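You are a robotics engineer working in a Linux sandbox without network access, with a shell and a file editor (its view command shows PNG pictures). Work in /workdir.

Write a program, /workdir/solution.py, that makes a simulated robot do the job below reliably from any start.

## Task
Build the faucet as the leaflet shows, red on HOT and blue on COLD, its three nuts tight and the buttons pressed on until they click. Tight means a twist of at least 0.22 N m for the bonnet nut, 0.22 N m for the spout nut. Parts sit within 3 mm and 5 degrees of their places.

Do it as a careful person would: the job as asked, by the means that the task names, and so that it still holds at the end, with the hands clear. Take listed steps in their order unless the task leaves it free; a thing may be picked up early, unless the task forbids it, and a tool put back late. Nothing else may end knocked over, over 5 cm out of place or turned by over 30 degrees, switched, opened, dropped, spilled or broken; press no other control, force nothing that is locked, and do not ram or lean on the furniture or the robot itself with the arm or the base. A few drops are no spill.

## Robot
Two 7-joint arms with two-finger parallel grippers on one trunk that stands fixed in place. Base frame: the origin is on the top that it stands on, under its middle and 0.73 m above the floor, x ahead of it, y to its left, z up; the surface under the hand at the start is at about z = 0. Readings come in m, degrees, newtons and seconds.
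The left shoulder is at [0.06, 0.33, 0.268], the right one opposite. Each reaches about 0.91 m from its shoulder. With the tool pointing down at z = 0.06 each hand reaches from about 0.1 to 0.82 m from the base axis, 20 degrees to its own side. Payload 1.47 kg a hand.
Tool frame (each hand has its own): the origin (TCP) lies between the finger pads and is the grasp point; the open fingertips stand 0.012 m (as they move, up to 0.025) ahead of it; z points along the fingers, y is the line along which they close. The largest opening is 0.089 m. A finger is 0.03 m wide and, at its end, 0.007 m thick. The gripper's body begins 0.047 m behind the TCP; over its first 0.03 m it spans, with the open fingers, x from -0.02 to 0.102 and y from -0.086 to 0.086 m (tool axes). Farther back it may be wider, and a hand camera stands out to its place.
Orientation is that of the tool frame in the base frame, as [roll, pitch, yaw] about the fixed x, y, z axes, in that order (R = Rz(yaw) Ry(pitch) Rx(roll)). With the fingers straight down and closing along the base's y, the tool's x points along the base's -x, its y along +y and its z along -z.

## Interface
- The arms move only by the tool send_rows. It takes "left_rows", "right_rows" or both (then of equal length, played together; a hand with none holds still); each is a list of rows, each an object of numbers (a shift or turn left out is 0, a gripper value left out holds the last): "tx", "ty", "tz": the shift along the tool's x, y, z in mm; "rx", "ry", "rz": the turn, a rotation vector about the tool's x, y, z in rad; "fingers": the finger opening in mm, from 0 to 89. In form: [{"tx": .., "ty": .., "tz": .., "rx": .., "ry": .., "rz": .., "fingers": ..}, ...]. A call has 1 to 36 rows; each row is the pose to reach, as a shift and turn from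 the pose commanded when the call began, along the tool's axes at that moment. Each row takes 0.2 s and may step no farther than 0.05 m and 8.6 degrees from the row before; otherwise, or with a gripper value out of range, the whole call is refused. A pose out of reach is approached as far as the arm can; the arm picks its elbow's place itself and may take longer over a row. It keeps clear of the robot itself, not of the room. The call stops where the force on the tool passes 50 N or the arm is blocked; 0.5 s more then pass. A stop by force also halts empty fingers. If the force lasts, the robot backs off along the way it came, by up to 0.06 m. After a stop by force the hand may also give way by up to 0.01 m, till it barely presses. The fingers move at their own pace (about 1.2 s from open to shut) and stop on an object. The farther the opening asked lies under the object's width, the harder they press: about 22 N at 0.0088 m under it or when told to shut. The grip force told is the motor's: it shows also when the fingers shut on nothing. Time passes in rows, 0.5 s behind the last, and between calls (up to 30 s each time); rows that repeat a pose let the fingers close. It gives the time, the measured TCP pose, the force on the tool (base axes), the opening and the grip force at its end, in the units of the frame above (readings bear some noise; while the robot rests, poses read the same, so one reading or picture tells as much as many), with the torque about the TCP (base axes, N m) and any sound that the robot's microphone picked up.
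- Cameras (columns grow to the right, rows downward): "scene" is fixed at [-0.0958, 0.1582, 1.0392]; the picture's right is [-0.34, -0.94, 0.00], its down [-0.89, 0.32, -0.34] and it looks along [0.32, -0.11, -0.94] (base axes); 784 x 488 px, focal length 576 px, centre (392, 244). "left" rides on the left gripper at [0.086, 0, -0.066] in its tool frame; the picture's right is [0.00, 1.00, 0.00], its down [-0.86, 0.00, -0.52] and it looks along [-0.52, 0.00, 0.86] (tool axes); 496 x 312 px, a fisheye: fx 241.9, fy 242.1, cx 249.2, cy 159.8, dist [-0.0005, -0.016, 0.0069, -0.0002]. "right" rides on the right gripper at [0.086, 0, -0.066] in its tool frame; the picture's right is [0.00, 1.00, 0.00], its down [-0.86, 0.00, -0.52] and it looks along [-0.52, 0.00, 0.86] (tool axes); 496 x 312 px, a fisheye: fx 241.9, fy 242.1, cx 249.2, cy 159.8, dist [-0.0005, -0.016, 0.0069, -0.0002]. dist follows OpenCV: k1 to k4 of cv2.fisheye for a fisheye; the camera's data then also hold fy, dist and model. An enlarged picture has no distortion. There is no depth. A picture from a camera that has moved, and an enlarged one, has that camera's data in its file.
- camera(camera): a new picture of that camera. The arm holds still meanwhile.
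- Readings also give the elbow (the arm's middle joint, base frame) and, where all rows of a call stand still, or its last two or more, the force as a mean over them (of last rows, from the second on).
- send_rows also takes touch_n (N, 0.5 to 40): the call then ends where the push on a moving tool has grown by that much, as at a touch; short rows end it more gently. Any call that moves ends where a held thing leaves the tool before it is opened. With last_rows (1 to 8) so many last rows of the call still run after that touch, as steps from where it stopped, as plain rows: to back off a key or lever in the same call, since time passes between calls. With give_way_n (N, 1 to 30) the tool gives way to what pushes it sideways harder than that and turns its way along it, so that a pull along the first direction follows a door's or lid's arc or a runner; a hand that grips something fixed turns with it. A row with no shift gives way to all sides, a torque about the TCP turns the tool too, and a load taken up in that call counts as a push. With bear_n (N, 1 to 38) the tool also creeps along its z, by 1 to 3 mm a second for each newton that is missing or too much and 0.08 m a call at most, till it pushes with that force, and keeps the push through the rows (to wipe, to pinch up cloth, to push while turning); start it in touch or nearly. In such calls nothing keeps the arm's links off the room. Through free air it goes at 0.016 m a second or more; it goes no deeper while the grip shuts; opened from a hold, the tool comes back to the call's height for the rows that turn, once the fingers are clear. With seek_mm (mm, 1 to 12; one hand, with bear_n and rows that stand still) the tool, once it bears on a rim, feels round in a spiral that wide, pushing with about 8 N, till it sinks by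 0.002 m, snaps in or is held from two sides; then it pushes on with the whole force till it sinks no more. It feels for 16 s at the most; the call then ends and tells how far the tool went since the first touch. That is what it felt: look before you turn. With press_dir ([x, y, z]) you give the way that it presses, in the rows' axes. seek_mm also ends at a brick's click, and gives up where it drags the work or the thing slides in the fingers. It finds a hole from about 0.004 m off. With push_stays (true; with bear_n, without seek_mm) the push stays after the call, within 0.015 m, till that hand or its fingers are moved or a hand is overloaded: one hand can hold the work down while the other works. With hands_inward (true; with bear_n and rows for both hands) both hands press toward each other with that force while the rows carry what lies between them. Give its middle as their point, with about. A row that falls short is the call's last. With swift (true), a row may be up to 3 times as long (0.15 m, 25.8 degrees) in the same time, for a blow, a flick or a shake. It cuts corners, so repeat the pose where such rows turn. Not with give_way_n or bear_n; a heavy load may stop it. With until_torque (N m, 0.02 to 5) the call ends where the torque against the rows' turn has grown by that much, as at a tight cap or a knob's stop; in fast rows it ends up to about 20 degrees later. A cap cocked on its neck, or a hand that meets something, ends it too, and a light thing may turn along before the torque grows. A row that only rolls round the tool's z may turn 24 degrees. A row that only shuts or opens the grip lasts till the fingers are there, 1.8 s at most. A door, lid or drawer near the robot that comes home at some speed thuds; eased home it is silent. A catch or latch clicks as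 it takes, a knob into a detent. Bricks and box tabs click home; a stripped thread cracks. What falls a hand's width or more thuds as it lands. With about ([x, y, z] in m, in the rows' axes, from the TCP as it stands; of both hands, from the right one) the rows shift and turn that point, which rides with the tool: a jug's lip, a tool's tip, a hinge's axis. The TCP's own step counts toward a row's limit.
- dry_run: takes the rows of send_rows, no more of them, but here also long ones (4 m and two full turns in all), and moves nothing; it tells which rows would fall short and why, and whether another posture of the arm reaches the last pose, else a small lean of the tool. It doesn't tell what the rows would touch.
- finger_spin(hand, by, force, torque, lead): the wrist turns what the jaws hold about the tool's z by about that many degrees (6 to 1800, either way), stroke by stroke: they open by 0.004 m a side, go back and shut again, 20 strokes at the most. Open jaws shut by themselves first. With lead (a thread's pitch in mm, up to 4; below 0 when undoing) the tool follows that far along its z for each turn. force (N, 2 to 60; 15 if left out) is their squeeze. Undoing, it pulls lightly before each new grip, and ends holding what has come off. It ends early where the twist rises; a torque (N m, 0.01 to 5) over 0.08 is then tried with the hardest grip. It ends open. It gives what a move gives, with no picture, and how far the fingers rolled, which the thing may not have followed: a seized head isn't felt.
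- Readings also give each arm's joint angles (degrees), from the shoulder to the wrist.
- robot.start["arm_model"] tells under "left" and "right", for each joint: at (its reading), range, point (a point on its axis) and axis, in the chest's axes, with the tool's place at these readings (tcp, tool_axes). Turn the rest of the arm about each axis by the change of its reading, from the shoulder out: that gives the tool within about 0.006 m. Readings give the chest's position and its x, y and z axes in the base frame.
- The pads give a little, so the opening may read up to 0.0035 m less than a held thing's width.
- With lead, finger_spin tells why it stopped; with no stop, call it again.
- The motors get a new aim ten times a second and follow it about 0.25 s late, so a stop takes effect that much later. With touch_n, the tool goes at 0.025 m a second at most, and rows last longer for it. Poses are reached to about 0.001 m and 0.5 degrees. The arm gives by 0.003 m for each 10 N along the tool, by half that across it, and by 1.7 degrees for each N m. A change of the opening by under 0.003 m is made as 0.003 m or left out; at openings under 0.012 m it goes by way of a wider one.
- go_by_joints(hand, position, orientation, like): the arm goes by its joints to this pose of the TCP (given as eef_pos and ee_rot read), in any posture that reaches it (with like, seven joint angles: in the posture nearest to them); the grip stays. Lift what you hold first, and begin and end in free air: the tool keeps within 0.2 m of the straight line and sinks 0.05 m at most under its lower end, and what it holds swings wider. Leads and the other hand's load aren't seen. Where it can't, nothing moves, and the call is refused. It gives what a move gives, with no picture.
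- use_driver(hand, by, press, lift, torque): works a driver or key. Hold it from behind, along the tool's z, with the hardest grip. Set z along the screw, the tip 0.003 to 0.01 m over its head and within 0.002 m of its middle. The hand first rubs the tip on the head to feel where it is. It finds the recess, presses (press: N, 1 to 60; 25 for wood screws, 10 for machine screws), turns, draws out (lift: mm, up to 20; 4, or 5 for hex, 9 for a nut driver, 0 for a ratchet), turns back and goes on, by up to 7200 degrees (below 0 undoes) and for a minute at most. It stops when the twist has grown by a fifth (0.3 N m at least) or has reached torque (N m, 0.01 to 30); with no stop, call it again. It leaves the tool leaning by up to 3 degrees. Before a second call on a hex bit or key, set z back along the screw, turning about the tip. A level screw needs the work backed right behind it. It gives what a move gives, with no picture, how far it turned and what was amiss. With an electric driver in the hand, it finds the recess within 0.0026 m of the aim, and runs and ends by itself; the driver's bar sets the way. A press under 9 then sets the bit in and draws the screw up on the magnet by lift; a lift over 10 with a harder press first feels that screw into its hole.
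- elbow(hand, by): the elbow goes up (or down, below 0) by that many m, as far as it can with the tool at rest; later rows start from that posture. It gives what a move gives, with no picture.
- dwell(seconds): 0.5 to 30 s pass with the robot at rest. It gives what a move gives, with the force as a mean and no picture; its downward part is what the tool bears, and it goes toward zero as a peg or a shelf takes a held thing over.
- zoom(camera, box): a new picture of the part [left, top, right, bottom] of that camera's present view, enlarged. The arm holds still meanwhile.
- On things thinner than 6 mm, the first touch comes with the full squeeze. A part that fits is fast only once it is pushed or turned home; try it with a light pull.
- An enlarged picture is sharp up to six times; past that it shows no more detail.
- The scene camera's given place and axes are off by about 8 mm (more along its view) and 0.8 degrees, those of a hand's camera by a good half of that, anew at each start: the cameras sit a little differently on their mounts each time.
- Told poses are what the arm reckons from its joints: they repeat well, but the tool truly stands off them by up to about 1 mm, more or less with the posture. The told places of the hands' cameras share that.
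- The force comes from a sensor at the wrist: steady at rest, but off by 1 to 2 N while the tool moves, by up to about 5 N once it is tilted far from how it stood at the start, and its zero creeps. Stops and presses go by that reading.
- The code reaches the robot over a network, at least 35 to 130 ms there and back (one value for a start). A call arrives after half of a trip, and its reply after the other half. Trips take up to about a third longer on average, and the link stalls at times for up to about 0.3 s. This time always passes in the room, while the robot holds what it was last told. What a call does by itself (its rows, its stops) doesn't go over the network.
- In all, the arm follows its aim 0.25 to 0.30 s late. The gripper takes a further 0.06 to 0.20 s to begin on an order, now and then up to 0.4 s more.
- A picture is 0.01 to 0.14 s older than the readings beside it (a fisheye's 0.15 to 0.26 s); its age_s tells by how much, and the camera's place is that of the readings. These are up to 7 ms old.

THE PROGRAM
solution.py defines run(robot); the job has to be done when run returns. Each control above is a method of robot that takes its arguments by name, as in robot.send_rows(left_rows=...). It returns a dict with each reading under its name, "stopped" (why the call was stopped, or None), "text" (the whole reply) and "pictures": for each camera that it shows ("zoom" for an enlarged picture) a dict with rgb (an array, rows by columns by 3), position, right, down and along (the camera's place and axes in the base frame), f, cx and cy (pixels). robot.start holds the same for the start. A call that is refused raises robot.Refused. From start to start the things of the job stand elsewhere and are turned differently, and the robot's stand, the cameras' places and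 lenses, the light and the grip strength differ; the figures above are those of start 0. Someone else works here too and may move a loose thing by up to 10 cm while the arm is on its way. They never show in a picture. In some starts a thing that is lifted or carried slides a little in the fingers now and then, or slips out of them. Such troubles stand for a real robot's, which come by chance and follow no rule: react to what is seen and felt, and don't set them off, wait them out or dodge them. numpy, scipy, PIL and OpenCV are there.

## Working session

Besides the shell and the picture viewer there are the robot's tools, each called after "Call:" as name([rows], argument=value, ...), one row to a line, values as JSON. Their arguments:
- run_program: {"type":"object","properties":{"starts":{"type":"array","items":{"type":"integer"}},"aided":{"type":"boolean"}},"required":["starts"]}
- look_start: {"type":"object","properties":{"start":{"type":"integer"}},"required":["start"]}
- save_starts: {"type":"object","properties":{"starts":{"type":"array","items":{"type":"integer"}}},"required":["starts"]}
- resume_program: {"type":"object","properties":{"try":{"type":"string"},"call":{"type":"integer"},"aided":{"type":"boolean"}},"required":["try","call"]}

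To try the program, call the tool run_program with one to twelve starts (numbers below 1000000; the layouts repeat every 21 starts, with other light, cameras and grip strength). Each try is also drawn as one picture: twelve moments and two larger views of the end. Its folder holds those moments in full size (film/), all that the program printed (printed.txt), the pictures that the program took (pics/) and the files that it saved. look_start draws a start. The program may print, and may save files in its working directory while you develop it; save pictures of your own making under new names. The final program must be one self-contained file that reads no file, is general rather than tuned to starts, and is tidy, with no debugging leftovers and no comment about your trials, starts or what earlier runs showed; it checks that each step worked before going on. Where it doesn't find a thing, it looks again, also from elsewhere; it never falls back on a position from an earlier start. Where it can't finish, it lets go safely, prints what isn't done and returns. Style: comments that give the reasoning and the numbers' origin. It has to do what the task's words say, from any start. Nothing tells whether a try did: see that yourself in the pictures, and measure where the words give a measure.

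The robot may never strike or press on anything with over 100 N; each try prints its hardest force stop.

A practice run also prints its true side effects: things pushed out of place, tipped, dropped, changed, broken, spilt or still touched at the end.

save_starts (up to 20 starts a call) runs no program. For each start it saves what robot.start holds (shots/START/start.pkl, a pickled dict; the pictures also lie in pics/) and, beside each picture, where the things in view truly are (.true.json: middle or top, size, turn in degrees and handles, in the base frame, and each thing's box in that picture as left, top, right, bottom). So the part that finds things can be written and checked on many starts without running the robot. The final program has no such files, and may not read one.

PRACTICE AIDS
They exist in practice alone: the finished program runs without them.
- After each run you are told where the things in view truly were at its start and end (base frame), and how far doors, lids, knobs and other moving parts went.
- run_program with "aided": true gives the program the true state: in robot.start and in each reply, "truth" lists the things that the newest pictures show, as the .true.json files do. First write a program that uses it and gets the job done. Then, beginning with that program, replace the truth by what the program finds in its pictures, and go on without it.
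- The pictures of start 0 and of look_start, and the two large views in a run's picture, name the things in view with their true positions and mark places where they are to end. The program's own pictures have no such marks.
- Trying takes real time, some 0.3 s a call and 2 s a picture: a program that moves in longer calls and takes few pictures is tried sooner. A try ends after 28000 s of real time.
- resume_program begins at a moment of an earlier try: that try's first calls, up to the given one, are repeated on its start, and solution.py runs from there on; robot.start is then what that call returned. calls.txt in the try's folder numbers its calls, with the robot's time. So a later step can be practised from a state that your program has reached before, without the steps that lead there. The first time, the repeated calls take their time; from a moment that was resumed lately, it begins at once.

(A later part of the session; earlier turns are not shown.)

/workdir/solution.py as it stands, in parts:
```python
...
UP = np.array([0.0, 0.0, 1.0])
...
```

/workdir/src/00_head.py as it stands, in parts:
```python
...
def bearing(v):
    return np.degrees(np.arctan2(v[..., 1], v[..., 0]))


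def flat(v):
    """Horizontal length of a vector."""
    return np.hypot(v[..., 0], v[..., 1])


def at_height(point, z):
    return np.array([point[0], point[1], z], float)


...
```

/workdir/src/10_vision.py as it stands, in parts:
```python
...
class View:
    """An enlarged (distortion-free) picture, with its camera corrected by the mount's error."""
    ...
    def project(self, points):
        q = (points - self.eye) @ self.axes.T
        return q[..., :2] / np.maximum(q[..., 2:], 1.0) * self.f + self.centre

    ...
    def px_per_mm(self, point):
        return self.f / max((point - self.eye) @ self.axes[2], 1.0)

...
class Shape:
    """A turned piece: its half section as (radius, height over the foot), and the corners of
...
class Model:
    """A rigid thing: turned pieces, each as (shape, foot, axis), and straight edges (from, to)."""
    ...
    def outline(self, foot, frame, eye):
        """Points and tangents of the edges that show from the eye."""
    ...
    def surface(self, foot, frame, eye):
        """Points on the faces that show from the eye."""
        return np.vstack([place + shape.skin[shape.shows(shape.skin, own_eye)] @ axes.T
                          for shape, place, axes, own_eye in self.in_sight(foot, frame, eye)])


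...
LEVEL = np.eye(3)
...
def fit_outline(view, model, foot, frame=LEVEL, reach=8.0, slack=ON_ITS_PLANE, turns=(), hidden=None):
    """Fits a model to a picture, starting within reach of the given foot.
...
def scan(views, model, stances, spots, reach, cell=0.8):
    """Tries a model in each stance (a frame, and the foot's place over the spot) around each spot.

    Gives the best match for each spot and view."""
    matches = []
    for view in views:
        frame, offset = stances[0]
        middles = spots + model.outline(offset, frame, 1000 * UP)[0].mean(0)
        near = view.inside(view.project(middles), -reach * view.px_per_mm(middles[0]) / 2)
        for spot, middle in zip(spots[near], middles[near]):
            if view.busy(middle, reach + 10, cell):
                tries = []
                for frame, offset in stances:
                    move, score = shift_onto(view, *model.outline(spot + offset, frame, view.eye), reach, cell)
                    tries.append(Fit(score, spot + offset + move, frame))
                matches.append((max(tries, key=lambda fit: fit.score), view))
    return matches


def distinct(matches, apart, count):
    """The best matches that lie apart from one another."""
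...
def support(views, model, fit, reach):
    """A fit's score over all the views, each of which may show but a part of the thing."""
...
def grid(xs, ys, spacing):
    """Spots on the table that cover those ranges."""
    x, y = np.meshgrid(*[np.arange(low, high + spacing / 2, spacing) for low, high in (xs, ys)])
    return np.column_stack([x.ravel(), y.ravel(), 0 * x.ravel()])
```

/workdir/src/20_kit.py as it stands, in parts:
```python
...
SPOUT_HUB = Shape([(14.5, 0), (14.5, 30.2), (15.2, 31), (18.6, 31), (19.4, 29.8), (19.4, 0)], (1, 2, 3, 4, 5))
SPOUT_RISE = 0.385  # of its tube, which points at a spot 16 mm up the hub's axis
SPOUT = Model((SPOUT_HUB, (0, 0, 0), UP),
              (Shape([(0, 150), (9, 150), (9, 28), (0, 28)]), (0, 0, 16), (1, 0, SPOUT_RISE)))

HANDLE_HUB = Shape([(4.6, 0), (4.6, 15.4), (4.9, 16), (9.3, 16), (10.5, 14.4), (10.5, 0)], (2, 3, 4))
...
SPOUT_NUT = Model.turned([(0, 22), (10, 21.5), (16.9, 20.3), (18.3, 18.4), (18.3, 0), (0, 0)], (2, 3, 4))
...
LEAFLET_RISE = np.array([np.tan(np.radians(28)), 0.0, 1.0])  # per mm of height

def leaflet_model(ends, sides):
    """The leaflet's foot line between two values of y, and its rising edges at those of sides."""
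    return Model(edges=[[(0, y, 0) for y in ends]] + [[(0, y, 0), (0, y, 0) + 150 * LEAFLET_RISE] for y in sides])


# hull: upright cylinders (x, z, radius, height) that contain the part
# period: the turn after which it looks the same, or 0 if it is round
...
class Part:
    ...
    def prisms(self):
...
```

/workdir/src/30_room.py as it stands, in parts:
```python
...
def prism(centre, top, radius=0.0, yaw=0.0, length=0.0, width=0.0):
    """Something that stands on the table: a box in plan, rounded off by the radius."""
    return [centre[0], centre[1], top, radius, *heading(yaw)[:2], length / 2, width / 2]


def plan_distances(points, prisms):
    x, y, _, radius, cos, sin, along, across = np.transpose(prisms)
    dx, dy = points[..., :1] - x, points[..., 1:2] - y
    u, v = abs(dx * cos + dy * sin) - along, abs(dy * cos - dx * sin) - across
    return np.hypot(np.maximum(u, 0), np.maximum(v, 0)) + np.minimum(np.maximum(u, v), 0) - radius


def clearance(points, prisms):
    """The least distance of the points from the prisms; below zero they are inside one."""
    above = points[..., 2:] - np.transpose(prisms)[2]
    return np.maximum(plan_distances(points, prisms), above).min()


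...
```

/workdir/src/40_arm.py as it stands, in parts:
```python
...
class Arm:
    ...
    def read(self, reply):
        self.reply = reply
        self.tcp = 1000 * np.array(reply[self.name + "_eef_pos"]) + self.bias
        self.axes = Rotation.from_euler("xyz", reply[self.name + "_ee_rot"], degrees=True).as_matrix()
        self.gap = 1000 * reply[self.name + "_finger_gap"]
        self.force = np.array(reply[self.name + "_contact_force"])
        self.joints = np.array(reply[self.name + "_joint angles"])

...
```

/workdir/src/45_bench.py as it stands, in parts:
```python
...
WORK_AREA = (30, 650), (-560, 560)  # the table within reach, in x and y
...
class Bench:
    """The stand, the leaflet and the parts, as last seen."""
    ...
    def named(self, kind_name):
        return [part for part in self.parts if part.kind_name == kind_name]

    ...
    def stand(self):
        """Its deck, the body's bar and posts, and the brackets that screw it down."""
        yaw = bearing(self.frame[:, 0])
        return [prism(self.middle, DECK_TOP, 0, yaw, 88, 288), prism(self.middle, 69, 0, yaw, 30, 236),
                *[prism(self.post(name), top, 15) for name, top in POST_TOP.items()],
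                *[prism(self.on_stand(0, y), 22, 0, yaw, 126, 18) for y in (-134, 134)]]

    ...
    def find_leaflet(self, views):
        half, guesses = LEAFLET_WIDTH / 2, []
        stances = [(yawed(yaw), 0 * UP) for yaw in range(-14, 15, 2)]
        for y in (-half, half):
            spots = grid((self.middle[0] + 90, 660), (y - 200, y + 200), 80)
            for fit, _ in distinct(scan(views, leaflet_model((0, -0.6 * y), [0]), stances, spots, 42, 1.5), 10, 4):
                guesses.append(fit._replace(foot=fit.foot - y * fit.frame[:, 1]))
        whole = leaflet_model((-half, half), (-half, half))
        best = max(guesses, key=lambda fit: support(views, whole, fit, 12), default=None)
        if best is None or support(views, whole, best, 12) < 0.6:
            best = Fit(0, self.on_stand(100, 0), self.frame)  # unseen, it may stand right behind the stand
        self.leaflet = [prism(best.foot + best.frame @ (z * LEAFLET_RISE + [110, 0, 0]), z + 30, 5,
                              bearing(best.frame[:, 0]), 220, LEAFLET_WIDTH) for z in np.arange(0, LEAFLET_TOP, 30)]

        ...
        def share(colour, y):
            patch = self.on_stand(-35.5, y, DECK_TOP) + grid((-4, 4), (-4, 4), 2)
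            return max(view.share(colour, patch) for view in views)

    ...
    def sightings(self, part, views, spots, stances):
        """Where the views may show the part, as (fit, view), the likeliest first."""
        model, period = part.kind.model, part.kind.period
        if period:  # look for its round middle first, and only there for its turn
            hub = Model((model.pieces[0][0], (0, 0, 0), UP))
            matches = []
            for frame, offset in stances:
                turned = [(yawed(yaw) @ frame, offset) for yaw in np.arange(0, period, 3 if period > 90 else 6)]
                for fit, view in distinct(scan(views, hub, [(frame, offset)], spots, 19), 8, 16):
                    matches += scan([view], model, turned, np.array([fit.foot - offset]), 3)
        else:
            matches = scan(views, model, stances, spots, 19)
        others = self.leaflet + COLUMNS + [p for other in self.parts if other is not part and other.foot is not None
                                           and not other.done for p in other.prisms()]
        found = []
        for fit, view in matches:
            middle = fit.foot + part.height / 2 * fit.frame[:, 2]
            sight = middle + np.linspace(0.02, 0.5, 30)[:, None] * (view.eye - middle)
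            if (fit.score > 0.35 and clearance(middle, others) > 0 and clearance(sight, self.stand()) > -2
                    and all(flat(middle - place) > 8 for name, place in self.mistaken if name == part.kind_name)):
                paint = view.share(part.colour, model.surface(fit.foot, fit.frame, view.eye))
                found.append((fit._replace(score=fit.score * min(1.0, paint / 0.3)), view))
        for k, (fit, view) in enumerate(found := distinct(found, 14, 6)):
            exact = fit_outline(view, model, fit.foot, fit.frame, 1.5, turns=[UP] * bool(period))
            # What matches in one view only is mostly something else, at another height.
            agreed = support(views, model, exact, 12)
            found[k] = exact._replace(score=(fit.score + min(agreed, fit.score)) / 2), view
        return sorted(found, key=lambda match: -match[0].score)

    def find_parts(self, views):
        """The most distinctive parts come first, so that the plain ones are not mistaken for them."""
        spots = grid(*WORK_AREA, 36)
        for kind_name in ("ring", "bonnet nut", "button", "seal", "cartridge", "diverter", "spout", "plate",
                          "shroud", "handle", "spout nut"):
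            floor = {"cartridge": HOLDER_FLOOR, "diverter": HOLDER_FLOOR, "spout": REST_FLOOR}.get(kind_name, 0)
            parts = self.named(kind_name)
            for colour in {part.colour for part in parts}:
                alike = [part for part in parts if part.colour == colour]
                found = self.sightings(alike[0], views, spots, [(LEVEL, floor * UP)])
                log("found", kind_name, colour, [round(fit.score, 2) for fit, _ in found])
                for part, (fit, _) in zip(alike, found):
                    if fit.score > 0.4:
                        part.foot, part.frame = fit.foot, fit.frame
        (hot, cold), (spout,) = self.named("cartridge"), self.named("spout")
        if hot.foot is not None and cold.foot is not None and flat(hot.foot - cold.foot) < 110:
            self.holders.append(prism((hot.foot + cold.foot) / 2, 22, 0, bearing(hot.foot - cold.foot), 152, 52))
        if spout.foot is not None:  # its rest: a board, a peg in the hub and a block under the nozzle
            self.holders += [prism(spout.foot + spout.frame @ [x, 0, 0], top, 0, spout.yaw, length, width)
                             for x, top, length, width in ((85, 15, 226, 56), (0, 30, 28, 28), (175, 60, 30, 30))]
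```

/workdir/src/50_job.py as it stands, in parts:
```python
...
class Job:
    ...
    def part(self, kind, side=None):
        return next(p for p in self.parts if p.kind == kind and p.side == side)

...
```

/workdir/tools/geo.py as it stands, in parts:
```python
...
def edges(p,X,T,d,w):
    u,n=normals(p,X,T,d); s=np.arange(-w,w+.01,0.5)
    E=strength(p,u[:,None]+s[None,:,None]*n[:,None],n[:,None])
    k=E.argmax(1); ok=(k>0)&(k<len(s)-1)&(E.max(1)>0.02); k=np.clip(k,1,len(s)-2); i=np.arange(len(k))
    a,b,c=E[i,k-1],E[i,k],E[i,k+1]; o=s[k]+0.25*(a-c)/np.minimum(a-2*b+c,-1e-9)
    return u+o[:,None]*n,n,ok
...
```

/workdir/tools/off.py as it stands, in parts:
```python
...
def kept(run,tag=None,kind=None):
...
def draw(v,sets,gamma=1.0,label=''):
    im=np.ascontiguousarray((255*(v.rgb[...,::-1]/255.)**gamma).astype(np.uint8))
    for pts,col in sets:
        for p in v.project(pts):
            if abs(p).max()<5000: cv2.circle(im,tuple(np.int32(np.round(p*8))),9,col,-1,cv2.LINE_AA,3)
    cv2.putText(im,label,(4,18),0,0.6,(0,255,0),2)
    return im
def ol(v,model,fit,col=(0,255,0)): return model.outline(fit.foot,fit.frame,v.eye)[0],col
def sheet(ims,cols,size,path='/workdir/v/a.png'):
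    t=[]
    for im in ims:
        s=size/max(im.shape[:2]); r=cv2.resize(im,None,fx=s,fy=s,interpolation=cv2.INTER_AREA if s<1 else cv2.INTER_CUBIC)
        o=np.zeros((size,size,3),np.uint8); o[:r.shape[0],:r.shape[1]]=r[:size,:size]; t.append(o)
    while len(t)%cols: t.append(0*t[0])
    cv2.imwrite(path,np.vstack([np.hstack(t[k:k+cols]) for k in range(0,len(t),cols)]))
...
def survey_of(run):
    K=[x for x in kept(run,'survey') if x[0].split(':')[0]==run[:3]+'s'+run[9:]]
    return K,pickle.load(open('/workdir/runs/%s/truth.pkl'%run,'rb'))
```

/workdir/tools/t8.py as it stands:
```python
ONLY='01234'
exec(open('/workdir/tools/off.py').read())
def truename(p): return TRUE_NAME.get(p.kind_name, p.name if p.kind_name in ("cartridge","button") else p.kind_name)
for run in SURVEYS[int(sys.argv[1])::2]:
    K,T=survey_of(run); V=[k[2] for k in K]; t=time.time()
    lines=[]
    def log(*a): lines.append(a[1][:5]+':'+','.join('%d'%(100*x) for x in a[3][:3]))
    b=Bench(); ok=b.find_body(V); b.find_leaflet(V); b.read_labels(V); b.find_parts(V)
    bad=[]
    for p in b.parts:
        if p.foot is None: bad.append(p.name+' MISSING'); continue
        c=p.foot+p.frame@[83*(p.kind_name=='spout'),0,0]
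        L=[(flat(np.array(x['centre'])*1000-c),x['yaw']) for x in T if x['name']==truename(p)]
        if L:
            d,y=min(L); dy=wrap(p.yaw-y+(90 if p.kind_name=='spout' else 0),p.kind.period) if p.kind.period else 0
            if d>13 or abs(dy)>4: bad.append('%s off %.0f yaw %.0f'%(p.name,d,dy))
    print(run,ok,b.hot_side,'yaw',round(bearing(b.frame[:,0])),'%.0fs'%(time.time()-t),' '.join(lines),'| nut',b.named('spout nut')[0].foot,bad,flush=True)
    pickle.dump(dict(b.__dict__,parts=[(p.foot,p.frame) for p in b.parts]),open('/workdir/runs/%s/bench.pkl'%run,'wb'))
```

View /workdir/v/a.png

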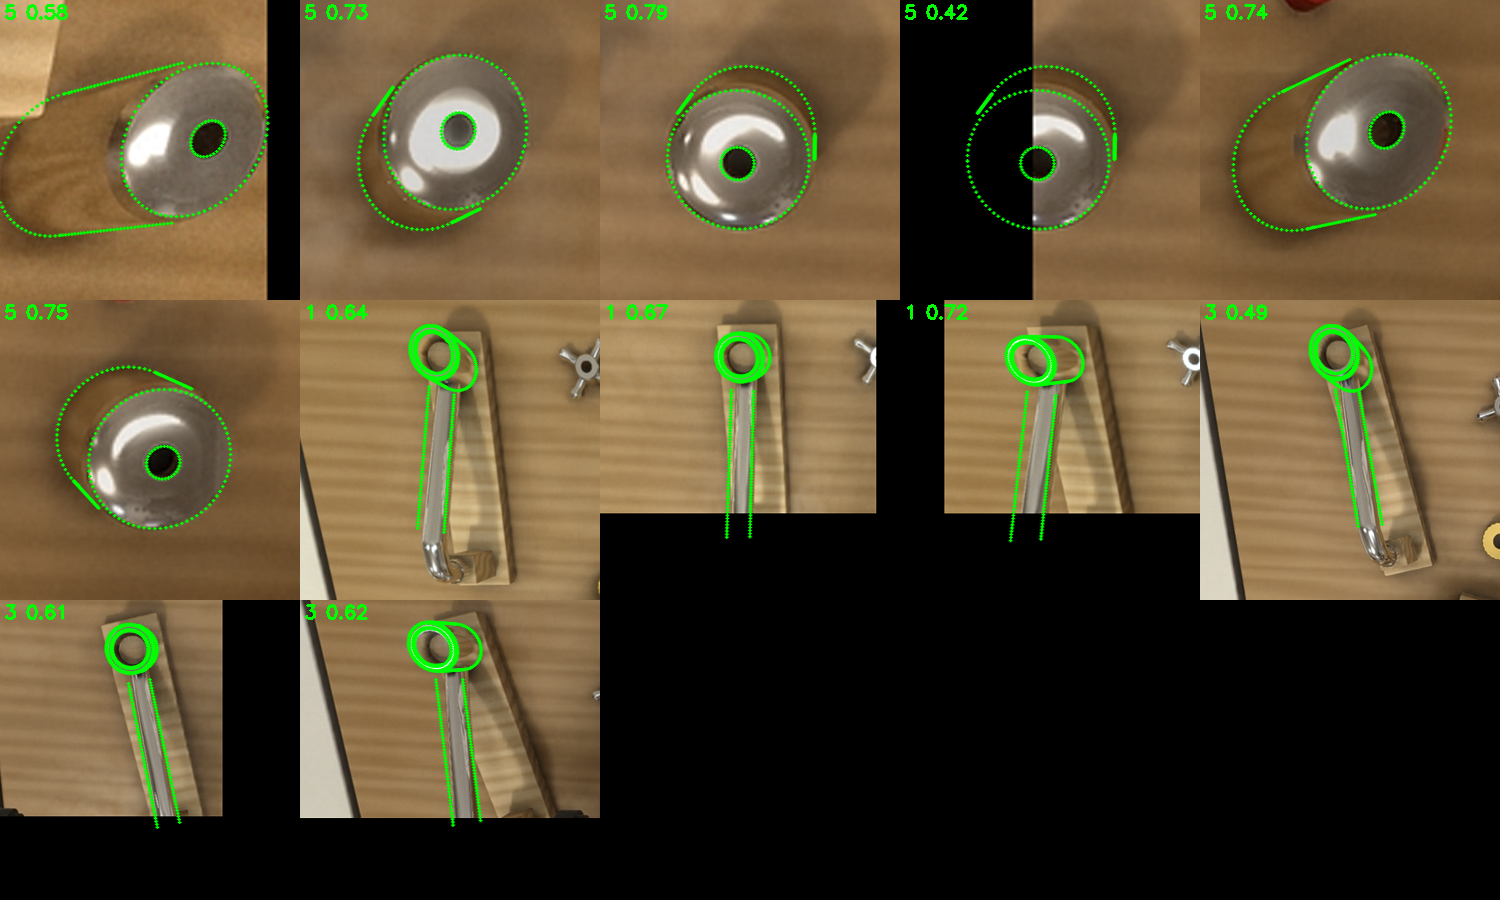

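```bash
cd /workdir && python3 - <<'EOF'
s=open('src/20_kit.py').read()
s=s.replace('''SPOUT = Model((SPOUT_HUB, (0, 0, 0), UP),
              (Shape([(0, 150), (9, 150), (9, 28), (0, 28)]), (0, 0, 16), (1, 0, SPOUT_RISE)))
''','''# The tube is 9 in radius, but mirrors the table from 6.5 outward, where its clearest edges are.
SPOUT = Model((SPOUT_HUB, (0, 0, 0), UP), *[(Shape([(0, end), (r, end), (r, end - 62), (0, end - 62)]), (0, 0, 16),
                                             (1, 0, SPOUT_RISE)) for r in (6.5, 9) for end in (88, 150)])
''')
open('src/20_kit.py','w').write(s)
s=open('src/45_bench.py').read()
s=s.replace("clearance(middle, others) > 0","plan_distances(middle, others).min() > 0")
s=s.replace('''                found = self.sightings(alike[0], views, spots, [(LEVEL, floor * UP)])
''','''                found = self.sightings(alike[0], views, self.likely_spots(kind_name), [(LEVEL, floor * UP)])
''')
s=s.replace('''        spots = grid(*WORK_AREA, 36)
        for kind_name''','''        for kind_name''')
s=s.replace('''        (hot, cold), (spout,) = self.named("cartridge"), self.named("spout")
        if hot.foot is not None and cold.foot is not None and flat(hot.foot - cold.foot) < 110:
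            self.holders.append(prism((hot.foot + cold.foot) / 2, 22, 0, bearing(hot.foot - cold.foot), 152, 52))
''','''        (spout,) = self.named("spout")
''')
s=s.replace('''    def find_parts(self, views):
''','''    def likely_spots(self, kind_name):
        """The diverter is too plain to be told from glints at a distance, but it stands midway
        between the cartridges in their holder."""
        hot, cold = (part.foot for part in self.named("cartridge"))
        if kind_name == "diverter" and hot is not None and cold is not None and abs(flat(hot - cold) - 100) < 12:
            self.holders = [prism((hot + cold) / 2, 22, 0, bearing(hot - cold), 152, 52)]
            return np.array([at_height((hot + cold) / 2, 0)])
        return grid(*WORK_AREA, 36)

    def find_parts(self, views):
''')
s=s.replace('''        if best is None or support(views, whole, best, 12) < 0.6:
''','''        log("found", "leaflet", best.foot, [support(views, whole, best, 12)])
        if best is None or support(views, whole, best, 12) < 0.6:
''')
open('src/45_bench.py','w').write(s)
EOF
export OMP_NUM_THREADS=1; (python3 tools/t8.py 0 > /tmp/o0 2>&1 & python3 tools/t8.py 1 > /tmp/o1 2>&1; wait); cat /tmp/o0 /tmp/o1 | sed 's/ring:.*diver/diver/'
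```

```text
023_start0 True 1 yaw 0 64s leafl:55 diver:77 spout:0 plate:75,52 shrou:74,66,44 handl:60,57,28 spout:59,54,48 | nut [475.06 389.56  -0.01] ['ring off 629 yaw 0', 'spout MISSING']
023_start2 True 1 yaw 0 69s leafl:73 diver:77 spout:45,32 plate:78,44 shrou:71,63,43 handl:57,54,39 spout:78,68,60 | nut [304.25 139.17   0.03] ['cold bonnet nut off 15 yaw 0', 'spout off 937 yaw 114']
024_start3 True 1 yaw 0 70s leafl:79 diver:74 spout:63,0 plate:57,50,47 shrou:71,66,49 handl:54,52,37 spout:59,48,39 | nut [ 515.13 -247.36   -0.03] ['cold handle off 4 yaw -5']
024_start7 True 1 yaw 0 62s leafl:81 diver:79,62 spout:55,20,0 plate:54,41 shrou:73,70,46 handl:60,55,47 spout:56,48,39 | nut [ 465.57 -253.77   -0.  ] []
024_start11 True 1 yaw 0 60s leafl:66 diver:79 spout:3 plate:86,49 shrou:73,68,45 handl:61,56,18 spout:74,61,49 | nut [510.49 334.87  -0.01] ['spout MISSING']
024_start15 True 1 yaw 0 64s leafl:57 diver:82 spout: plate:72,51,49 shrou:72,65,36 handl:55,47,10 spout:56,49,35 | nut [ 443.55 -247.01   -0.02] ['ring off 689 yaw 0', 'spout MISSING']
023_start1 True 1 yaw 0 63s leafl:51 diver:71 spout:46,0 plate:86,57,55 shrou:66,56,41 handl:63,56,34 spout:68,66,61 | nut [456.94 424.78   0.02] ['spout off 1033 yaw 99']
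023_start4 True 1 yaw 0 72s leafl:89 diver:74 spout:17,0 plate:91,54,53 shrou:67,64,56 handl:64,59,1 spout:68,67,61 | nut [ 491.74 -188.55    0.01] ['spout MISSING']
024_start5 True 1 yaw 0 76s leafl:80 diver:68 spout:63,50,31 plate:82,53,52 shrou:76,71,50 handl:56,54,2 spout:60,59,56 | nut [ 408.29 -189.93   -0.  ] ['hot handle off 3 yaw -6']
024_start9 True 1 yaw 0 67s leafl:79 diver:72 spout:25,18,0 plate:78,53,50 shrou:66,66,51 handl:54,52,39 spout:68,64,61 | nut [468.14 422.02   0.03] ['spout MISSING', 'cold handle off 7 yaw 5']
024_start13 True 1 yaw 0 60s leafl:75 diver:83 spout:30,0 plate:88,56,53 shrou:70,67,42 handl:60,54,1 spout:68,66,55 | nut [357.61 402.43  -0.02] ['spout MISSING', 'cold handle off 6 yaw -5']
024_start17 True 1 yaw 0 66s leafl:95 diver:74 spout:66,33,0 plate:70,47,42 shrou:69,66,46 handl:55,53,35 spout:69,57,56 | nut [334.56 155.38   0.06] []
```

```bash
cd /workdir && python3 - <<'EOF'
s=open('src/10_vision.py').read()
s=s.replace('''    matches = []
    for view in views:
        frame, offset = stances[0]
        middles = spots + model.outline(offset, frame, 1000 * UP)[0].mean(0)
''','''    matches = []
    frame, offset = stances[0]
    middles = spots + np.median(model.outline(offset, frame, 1000 * UP)[0][:, 2]) * UP
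    for view in views:
''')
open('src/10_vision.py','w').write(s)
s=open('src/20_kit.py').read()
a=s.index("def leaflet_model"); b=s.index("# hull: upright")
s=s[:a]+'''def leaflet_model(ends, sides, height):
    """The leaflet's foot line between two values of y, and its rising edges at those of sides."""
    return Model(edges=[[(0, y, 0) for y in ends]] + [[(0, y, 0), (0, y, 0) + height * LEAFLET_RISE] for y in sides])


'''+s[b:]
open('src/20_kit.py','w').write(s)
s=open('src/45_bench.py').read()
s=s.replace('''            for fit, _ in distinct(scan(views, leaflet_model((0, -0.6 * y), [0]), stances, spots, 42, 1.5), 10, 4):
                guesses.append(fit._replace(foot=fit.foot - y * fit.frame[:, 1]))
        whole = leaflet_model((-half, half), (-half, half))
''','''            corner = leaflet_model((0, -0.6 * y), [0], 70)
            for rough, view in distinct(scan(views, corner, stances, spots, 42, 1.5), 10, 5):
                guesses += [fit._replace(foot=fit.foot - y * fit.frame[:, 1])
                            for fit, _ in scan([view], corner, stances, np.array([rough.foot]), 25, 1.5)]
        whole = leaflet_model((-half, half), (-half, half), 170)
''')
open('src/45_bench.py','w').write(s)
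EOF
export OMP_NUM_THREADS=1; (python3 tools/t8.py 0 > /tmp/o0 2>&1 & python3 tools/t8.py 1 > /tmp/o1 2>&1; wait); cat /tmp/o0 /tmp/o1 | sed 's/ring:.*diver/diver/'
```

```text
023_start0 True 1 yaw 0 72s leafl:89 diver:77 spout:64,20,0 plate:75,52 shrou:74,66,44 handl:60,57,28 spout:59,54,48 | nut [475.06 389.56  -0.01] []
023_start2 True 1 yaw 0 73s leafl:78 diver:77 spout:67,45,39 plate:78,44 shrou:71,63,38 handl:57,54,39 spout:78,60,56 | nut [304.25 139.17   0.03] ['cold bonnet nut off 15 yaw 0']
024_start3 True 1 yaw 0 76s leafl:79 diver:74 spout:63,35,19 plate:57,50,47 shrou:71,66,49 handl:54,52,37 spout:59,48,39 | nut [ 515.13 -247.36   -0.03] ['cold handle off 4 yaw -5']
024_start7 True 1 yaw 0 73s leafl:85 diver:79,62 spout:55,26,20 plate:54,41 shrou:73,70,46 handl:60,55,47 spout:56,48,39 | nut [ 465.57 -253.77   -0.  ] []
024_start11 True 1 yaw 0 68s leafl:89 diver:79 spout:54,25,25 plate:86,49 shrou:73,68,45 handl:61,56,18 spout:61,49,46 | nut [ 491.78 -251.55   -0.02] []
024_start15 True 1 yaw 0 70s leafl:88 diver:82 spout:63,0 plate:72,51,49 shrou:72,65,35 handl:55,47,10 spout:56,51,49 | nut [ 443.55 -247.01   -0.02] []
023_start1 True 1 yaw 0 70s leafl:86 diver:71 spout:62,46,21 plate:86,57,55 shrou:66,56,53 handl:63,56,28 spout:66,61,59 | nut [454.48 438.98   0.01] []
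023_start4 True 1 yaw 0 72s leafl:89 diver:74 spout:66,50,23 plate:91,54,53 shrou:67,64,56 handl:64,59,1 spout:68,61,56 | nut [ 491.74 -188.55    0.01] []
024_start5 True 1 yaw 0 82s leafl:89 diver:68 spout:63,50,31 plate:82,53,52 shrou:76,71,50 handl:56,54,2 spout:60,59,56 | nut [ 408.29 -189.93   -0.  ] ['hot handle off 3 yaw -6']
024_start9 True 1 yaw 0 75s leafl:75 diver:72 spout:61,51,25 plate:78,53,50 shrou:66,66,51 handl:54,52,39 spout:64,61,61 | nut [473.59 436.18  -0.  ] ['cold handle off 7 yaw 5']
024_start13 True 1 yaw 0 69s leafl:76 diver:83 spout:67,30,17 plate:88,56,53 shrou:70,67,36 handl:60,54,1 spout:55,32,21 | nut [ 416.2  -215.41    0.05] ['cold handle off 6 yaw -5']
024_start17 True 1 yaw 0 69s leafl:95 diver:74 spout:66,46,33 plate:70,47,42 shrou:69,66,46 handl:55,53,35 spout:69,57,56 | nut [334.56 155.38   0.06] []
```

```bash
cd /workdir && python3 - <<'EOF'
s=open('src/45_bench.py').read()
a=s.index("        others = self.leaflet"); b=s.index("    def likely_spots")
s=s[:a]+'''        others = self.leaflet + COLUMNS + [p for other in self.parts if other is not part and other.foot is not None
                                           for p in other.prisms() if not other.done]
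        found = []
        for fit, view in matches:
            # A match on, in or behind a known thing is a trick of that thing's edges.
            middle = fit.foot + part.height / 2 * fit.frame[:, 2]
            sight = middle + np.linspace(0.02, 0.5, 40)[:, None] * (view.eye - middle)
            if (fit.score > 0.35 and plan_distances(middle, others).min() > 0
                    and clearance(sight, others + self.stand()) > -2
                    and all(flat(middle - place) > 8 for name, place in self.mistaken if name == part.kind_name)):
                paint = view.share(part.colour, model.surface(fit.foot, fit.frame, view.eye))
                found.append((fit._replace(score=fit.score * min(1.0, paint / 0.3)), view))
        sightings = []
        for fit, view in distinct(found, max(14, 1.6 * part.radius), 6):
            exact = fit_outline(view, model, fit.foot, fit.frame, 1.5, turns=[UP] * bool(period))
            # What matches in one view only is mostly something else, at another height.
            agreed = support(views, model, exact, 12)
            sightings.append(exact._replace(score=(fit.score + min(agreed, fit.score)) / 2))
        return sorted(sightings, key=lambda fit: -fit.score)

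'''+s[b:]
s=s.replace("as (fit, view), the likeliest first","the likeliest place first")
s=s.replace("[round(fit.score, 2) for fit, _ in found]","[round(fit.score, 2) for fit in found]").replace("for part, (fit, _) in zip(alike, found)","for part, fit in zip(alike, found)")
open('src/45_bench.py','w').write(s)
s=open('tools/t8.py').read()
s=s.replace("    print(run,ok","""    for x in T:
        if not any(p.foot is not None and truename(p)==x['name'] and flat(np.array(x['centre'])*1000-p.foot-p.frame@[83*(p.kind_name=='spout'),0,0])<16 for p in b.parts): bad.append('UNFOUND '+x['name'])
    print(run,ok""")
open('tools/t8.py','w').write(s)
EOF
export OMP_NUM_THREADS=1; (python3 tools/t8.py 0 > /tmp/o0 2>&1 & python3 tools/t8.py 1 > /tmp/o1 2>&1; wait); cat /tmp/o0 /tmp/o1 | sed 's/ring:.*shrou/shrou/'
```

```text
023_start0 True 1 yaw 0 72s leafl:89 shrou:74,66,31 handl:60,57,28 spout:54,48,41 | nut [ 451.61 -262.13    0.05] []
023_start2 True 1 yaw 0 69s leafl:78 shrou:71,63,35 handl:57,54,39 spout:60,49,47 | nut [ 478.8  -252.67   -0.04] []
024_start3 True 1 yaw 0 69s leafl:79 shrou:71,66,38 handl:54,52,37 spout:59,48,39 | nut [ 515.13 -247.36   -0.03] ['cold handle off 4 yaw -5']
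024_start7 True 1 yaw 0 72s leafl:85 shrou:73,70,34 handl:60,55,2 spout:56,48,32 | nut [ 465.57 -253.77   -0.  ] []
024_start11 True 1 yaw 0 70s leafl:89 shrou:73,68,36 handl:61,56,18 spout:61,49,46 | nut [ 491.78 -251.55   -0.02] []
024_start15 True 1 yaw 0 69s leafl:88 shrou:72,65,35 handl:55,47,10 spout:56,49,35 | nut [ 443.55 -247.01   -0.02] []
023_start1 True 1 yaw 0 72s leafl:86 shrou:66,56,53 handl:63,56,28 spout:61,59,50 | nut [ 336.38 -565.19   -0.02] []
023_start4 True 1 yaw 0 70s leafl:89 shrou:67,64,56 handl:64,59,1 spout:68,61,52 | nut [ 491.74 -188.55    0.01] []
024_start5 True 1 yaw 0 75s leafl:89 shrou:76,71,50 handl:56,54,2 spout:60,59,56 | nut [ 408.29 -189.93   -0.  ] ['hot handle off 3 yaw -6']
024_start9 True 1 yaw 0 76s leafl:75 shrou:66,66,51 handl:54,52,39 spout:61,61,47 | nut [ 421.92 -210.53    0.05] ['cold handle off 7 yaw 5']
024_start13 True 1 yaw 0 73s leafl:76 shrou:70,67,36 handl:60,54,1 spout:55,21,3 | nut [ 416.2  -215.41    0.05] ['cold handle off 6 yaw -5']
024_start17 True 1 yaw 0 67s leafl:95 shrou:69,66,38 handl:55,53,26 spout:57,46,36 | nut [ 505.64 -266.7    -0.06] []
```

```bash
cd /workdir && cat >> tools/off.py <<'EOF'
def crop(v,p,r,sets=(),label='',n=300):
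    w=View.__new__(View); w.__dict__.update(v.__dict__); c=v.project(p); h=r*v.px_per_mm(p); s=n/2/h
    w.rgb=cv2.warpAffine(v.rgb,np.array([[s,0,n/2-s*c[0]],[0,s,n/2-s*c[1]]]),(n,n),flags=cv2.INTER_CUBIC); w.f=v.f*s; w.centre=(v.centre-c)*s+n/2
    return draw(w,sets,label=label)
def bench_of(run):
    d=pickle.load(open('/workdir/runs/%s/bench.pkl'%run,'rb')); b=Bench(); P=d.pop('parts'); b.__dict__.update(d)
    for p,(f,fr) in zip(b.parts,P): p.foot,p.frame=f,fr
    return b
EOF
cat > tools/t9.py <<'EOF'
ONLY='01234'
exec(open('/workdir/tools/off.py').read())
ims=[]
for run in ('023_start1','024_start5','024_start9','023_start0'):
    K,T=survey_of(run); V=[k[2] for k in K]; b=bench_of(run); p=b.named('spout nut')[0]
    for f in b.sightings(p,V,grid(*WORK_AREA,36),[(LEVEL,0*UP)])[:3]:
        g,v=max(scan(V,SPOUT_NUT,[(LEVEL,0*UP)],np.array([f.foot]),8),key=lambda m:m[0].score)
        ims.append(crop(v,g.foot+15*UP,40,[ol(v,SPOUT_NUT,g)],'%s %.2f %.2f p%.2f'%(run[9:],f.score,g.score,v.share('chrome',SPOUT_NUT.surface(g.foot,g.frame,v.eye))),250))
for n,k,v,rest in kept('021',None,'spout nut'): ims.append(draw(v,[],label=n))
K,T=survey_of('023_start0')
for i in (11,13,9): ims.append(draw(K[i][2],[]))
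sheet(ims,6,250)
EOF
python3 tools/t9.py
```

```text
(no output)
```

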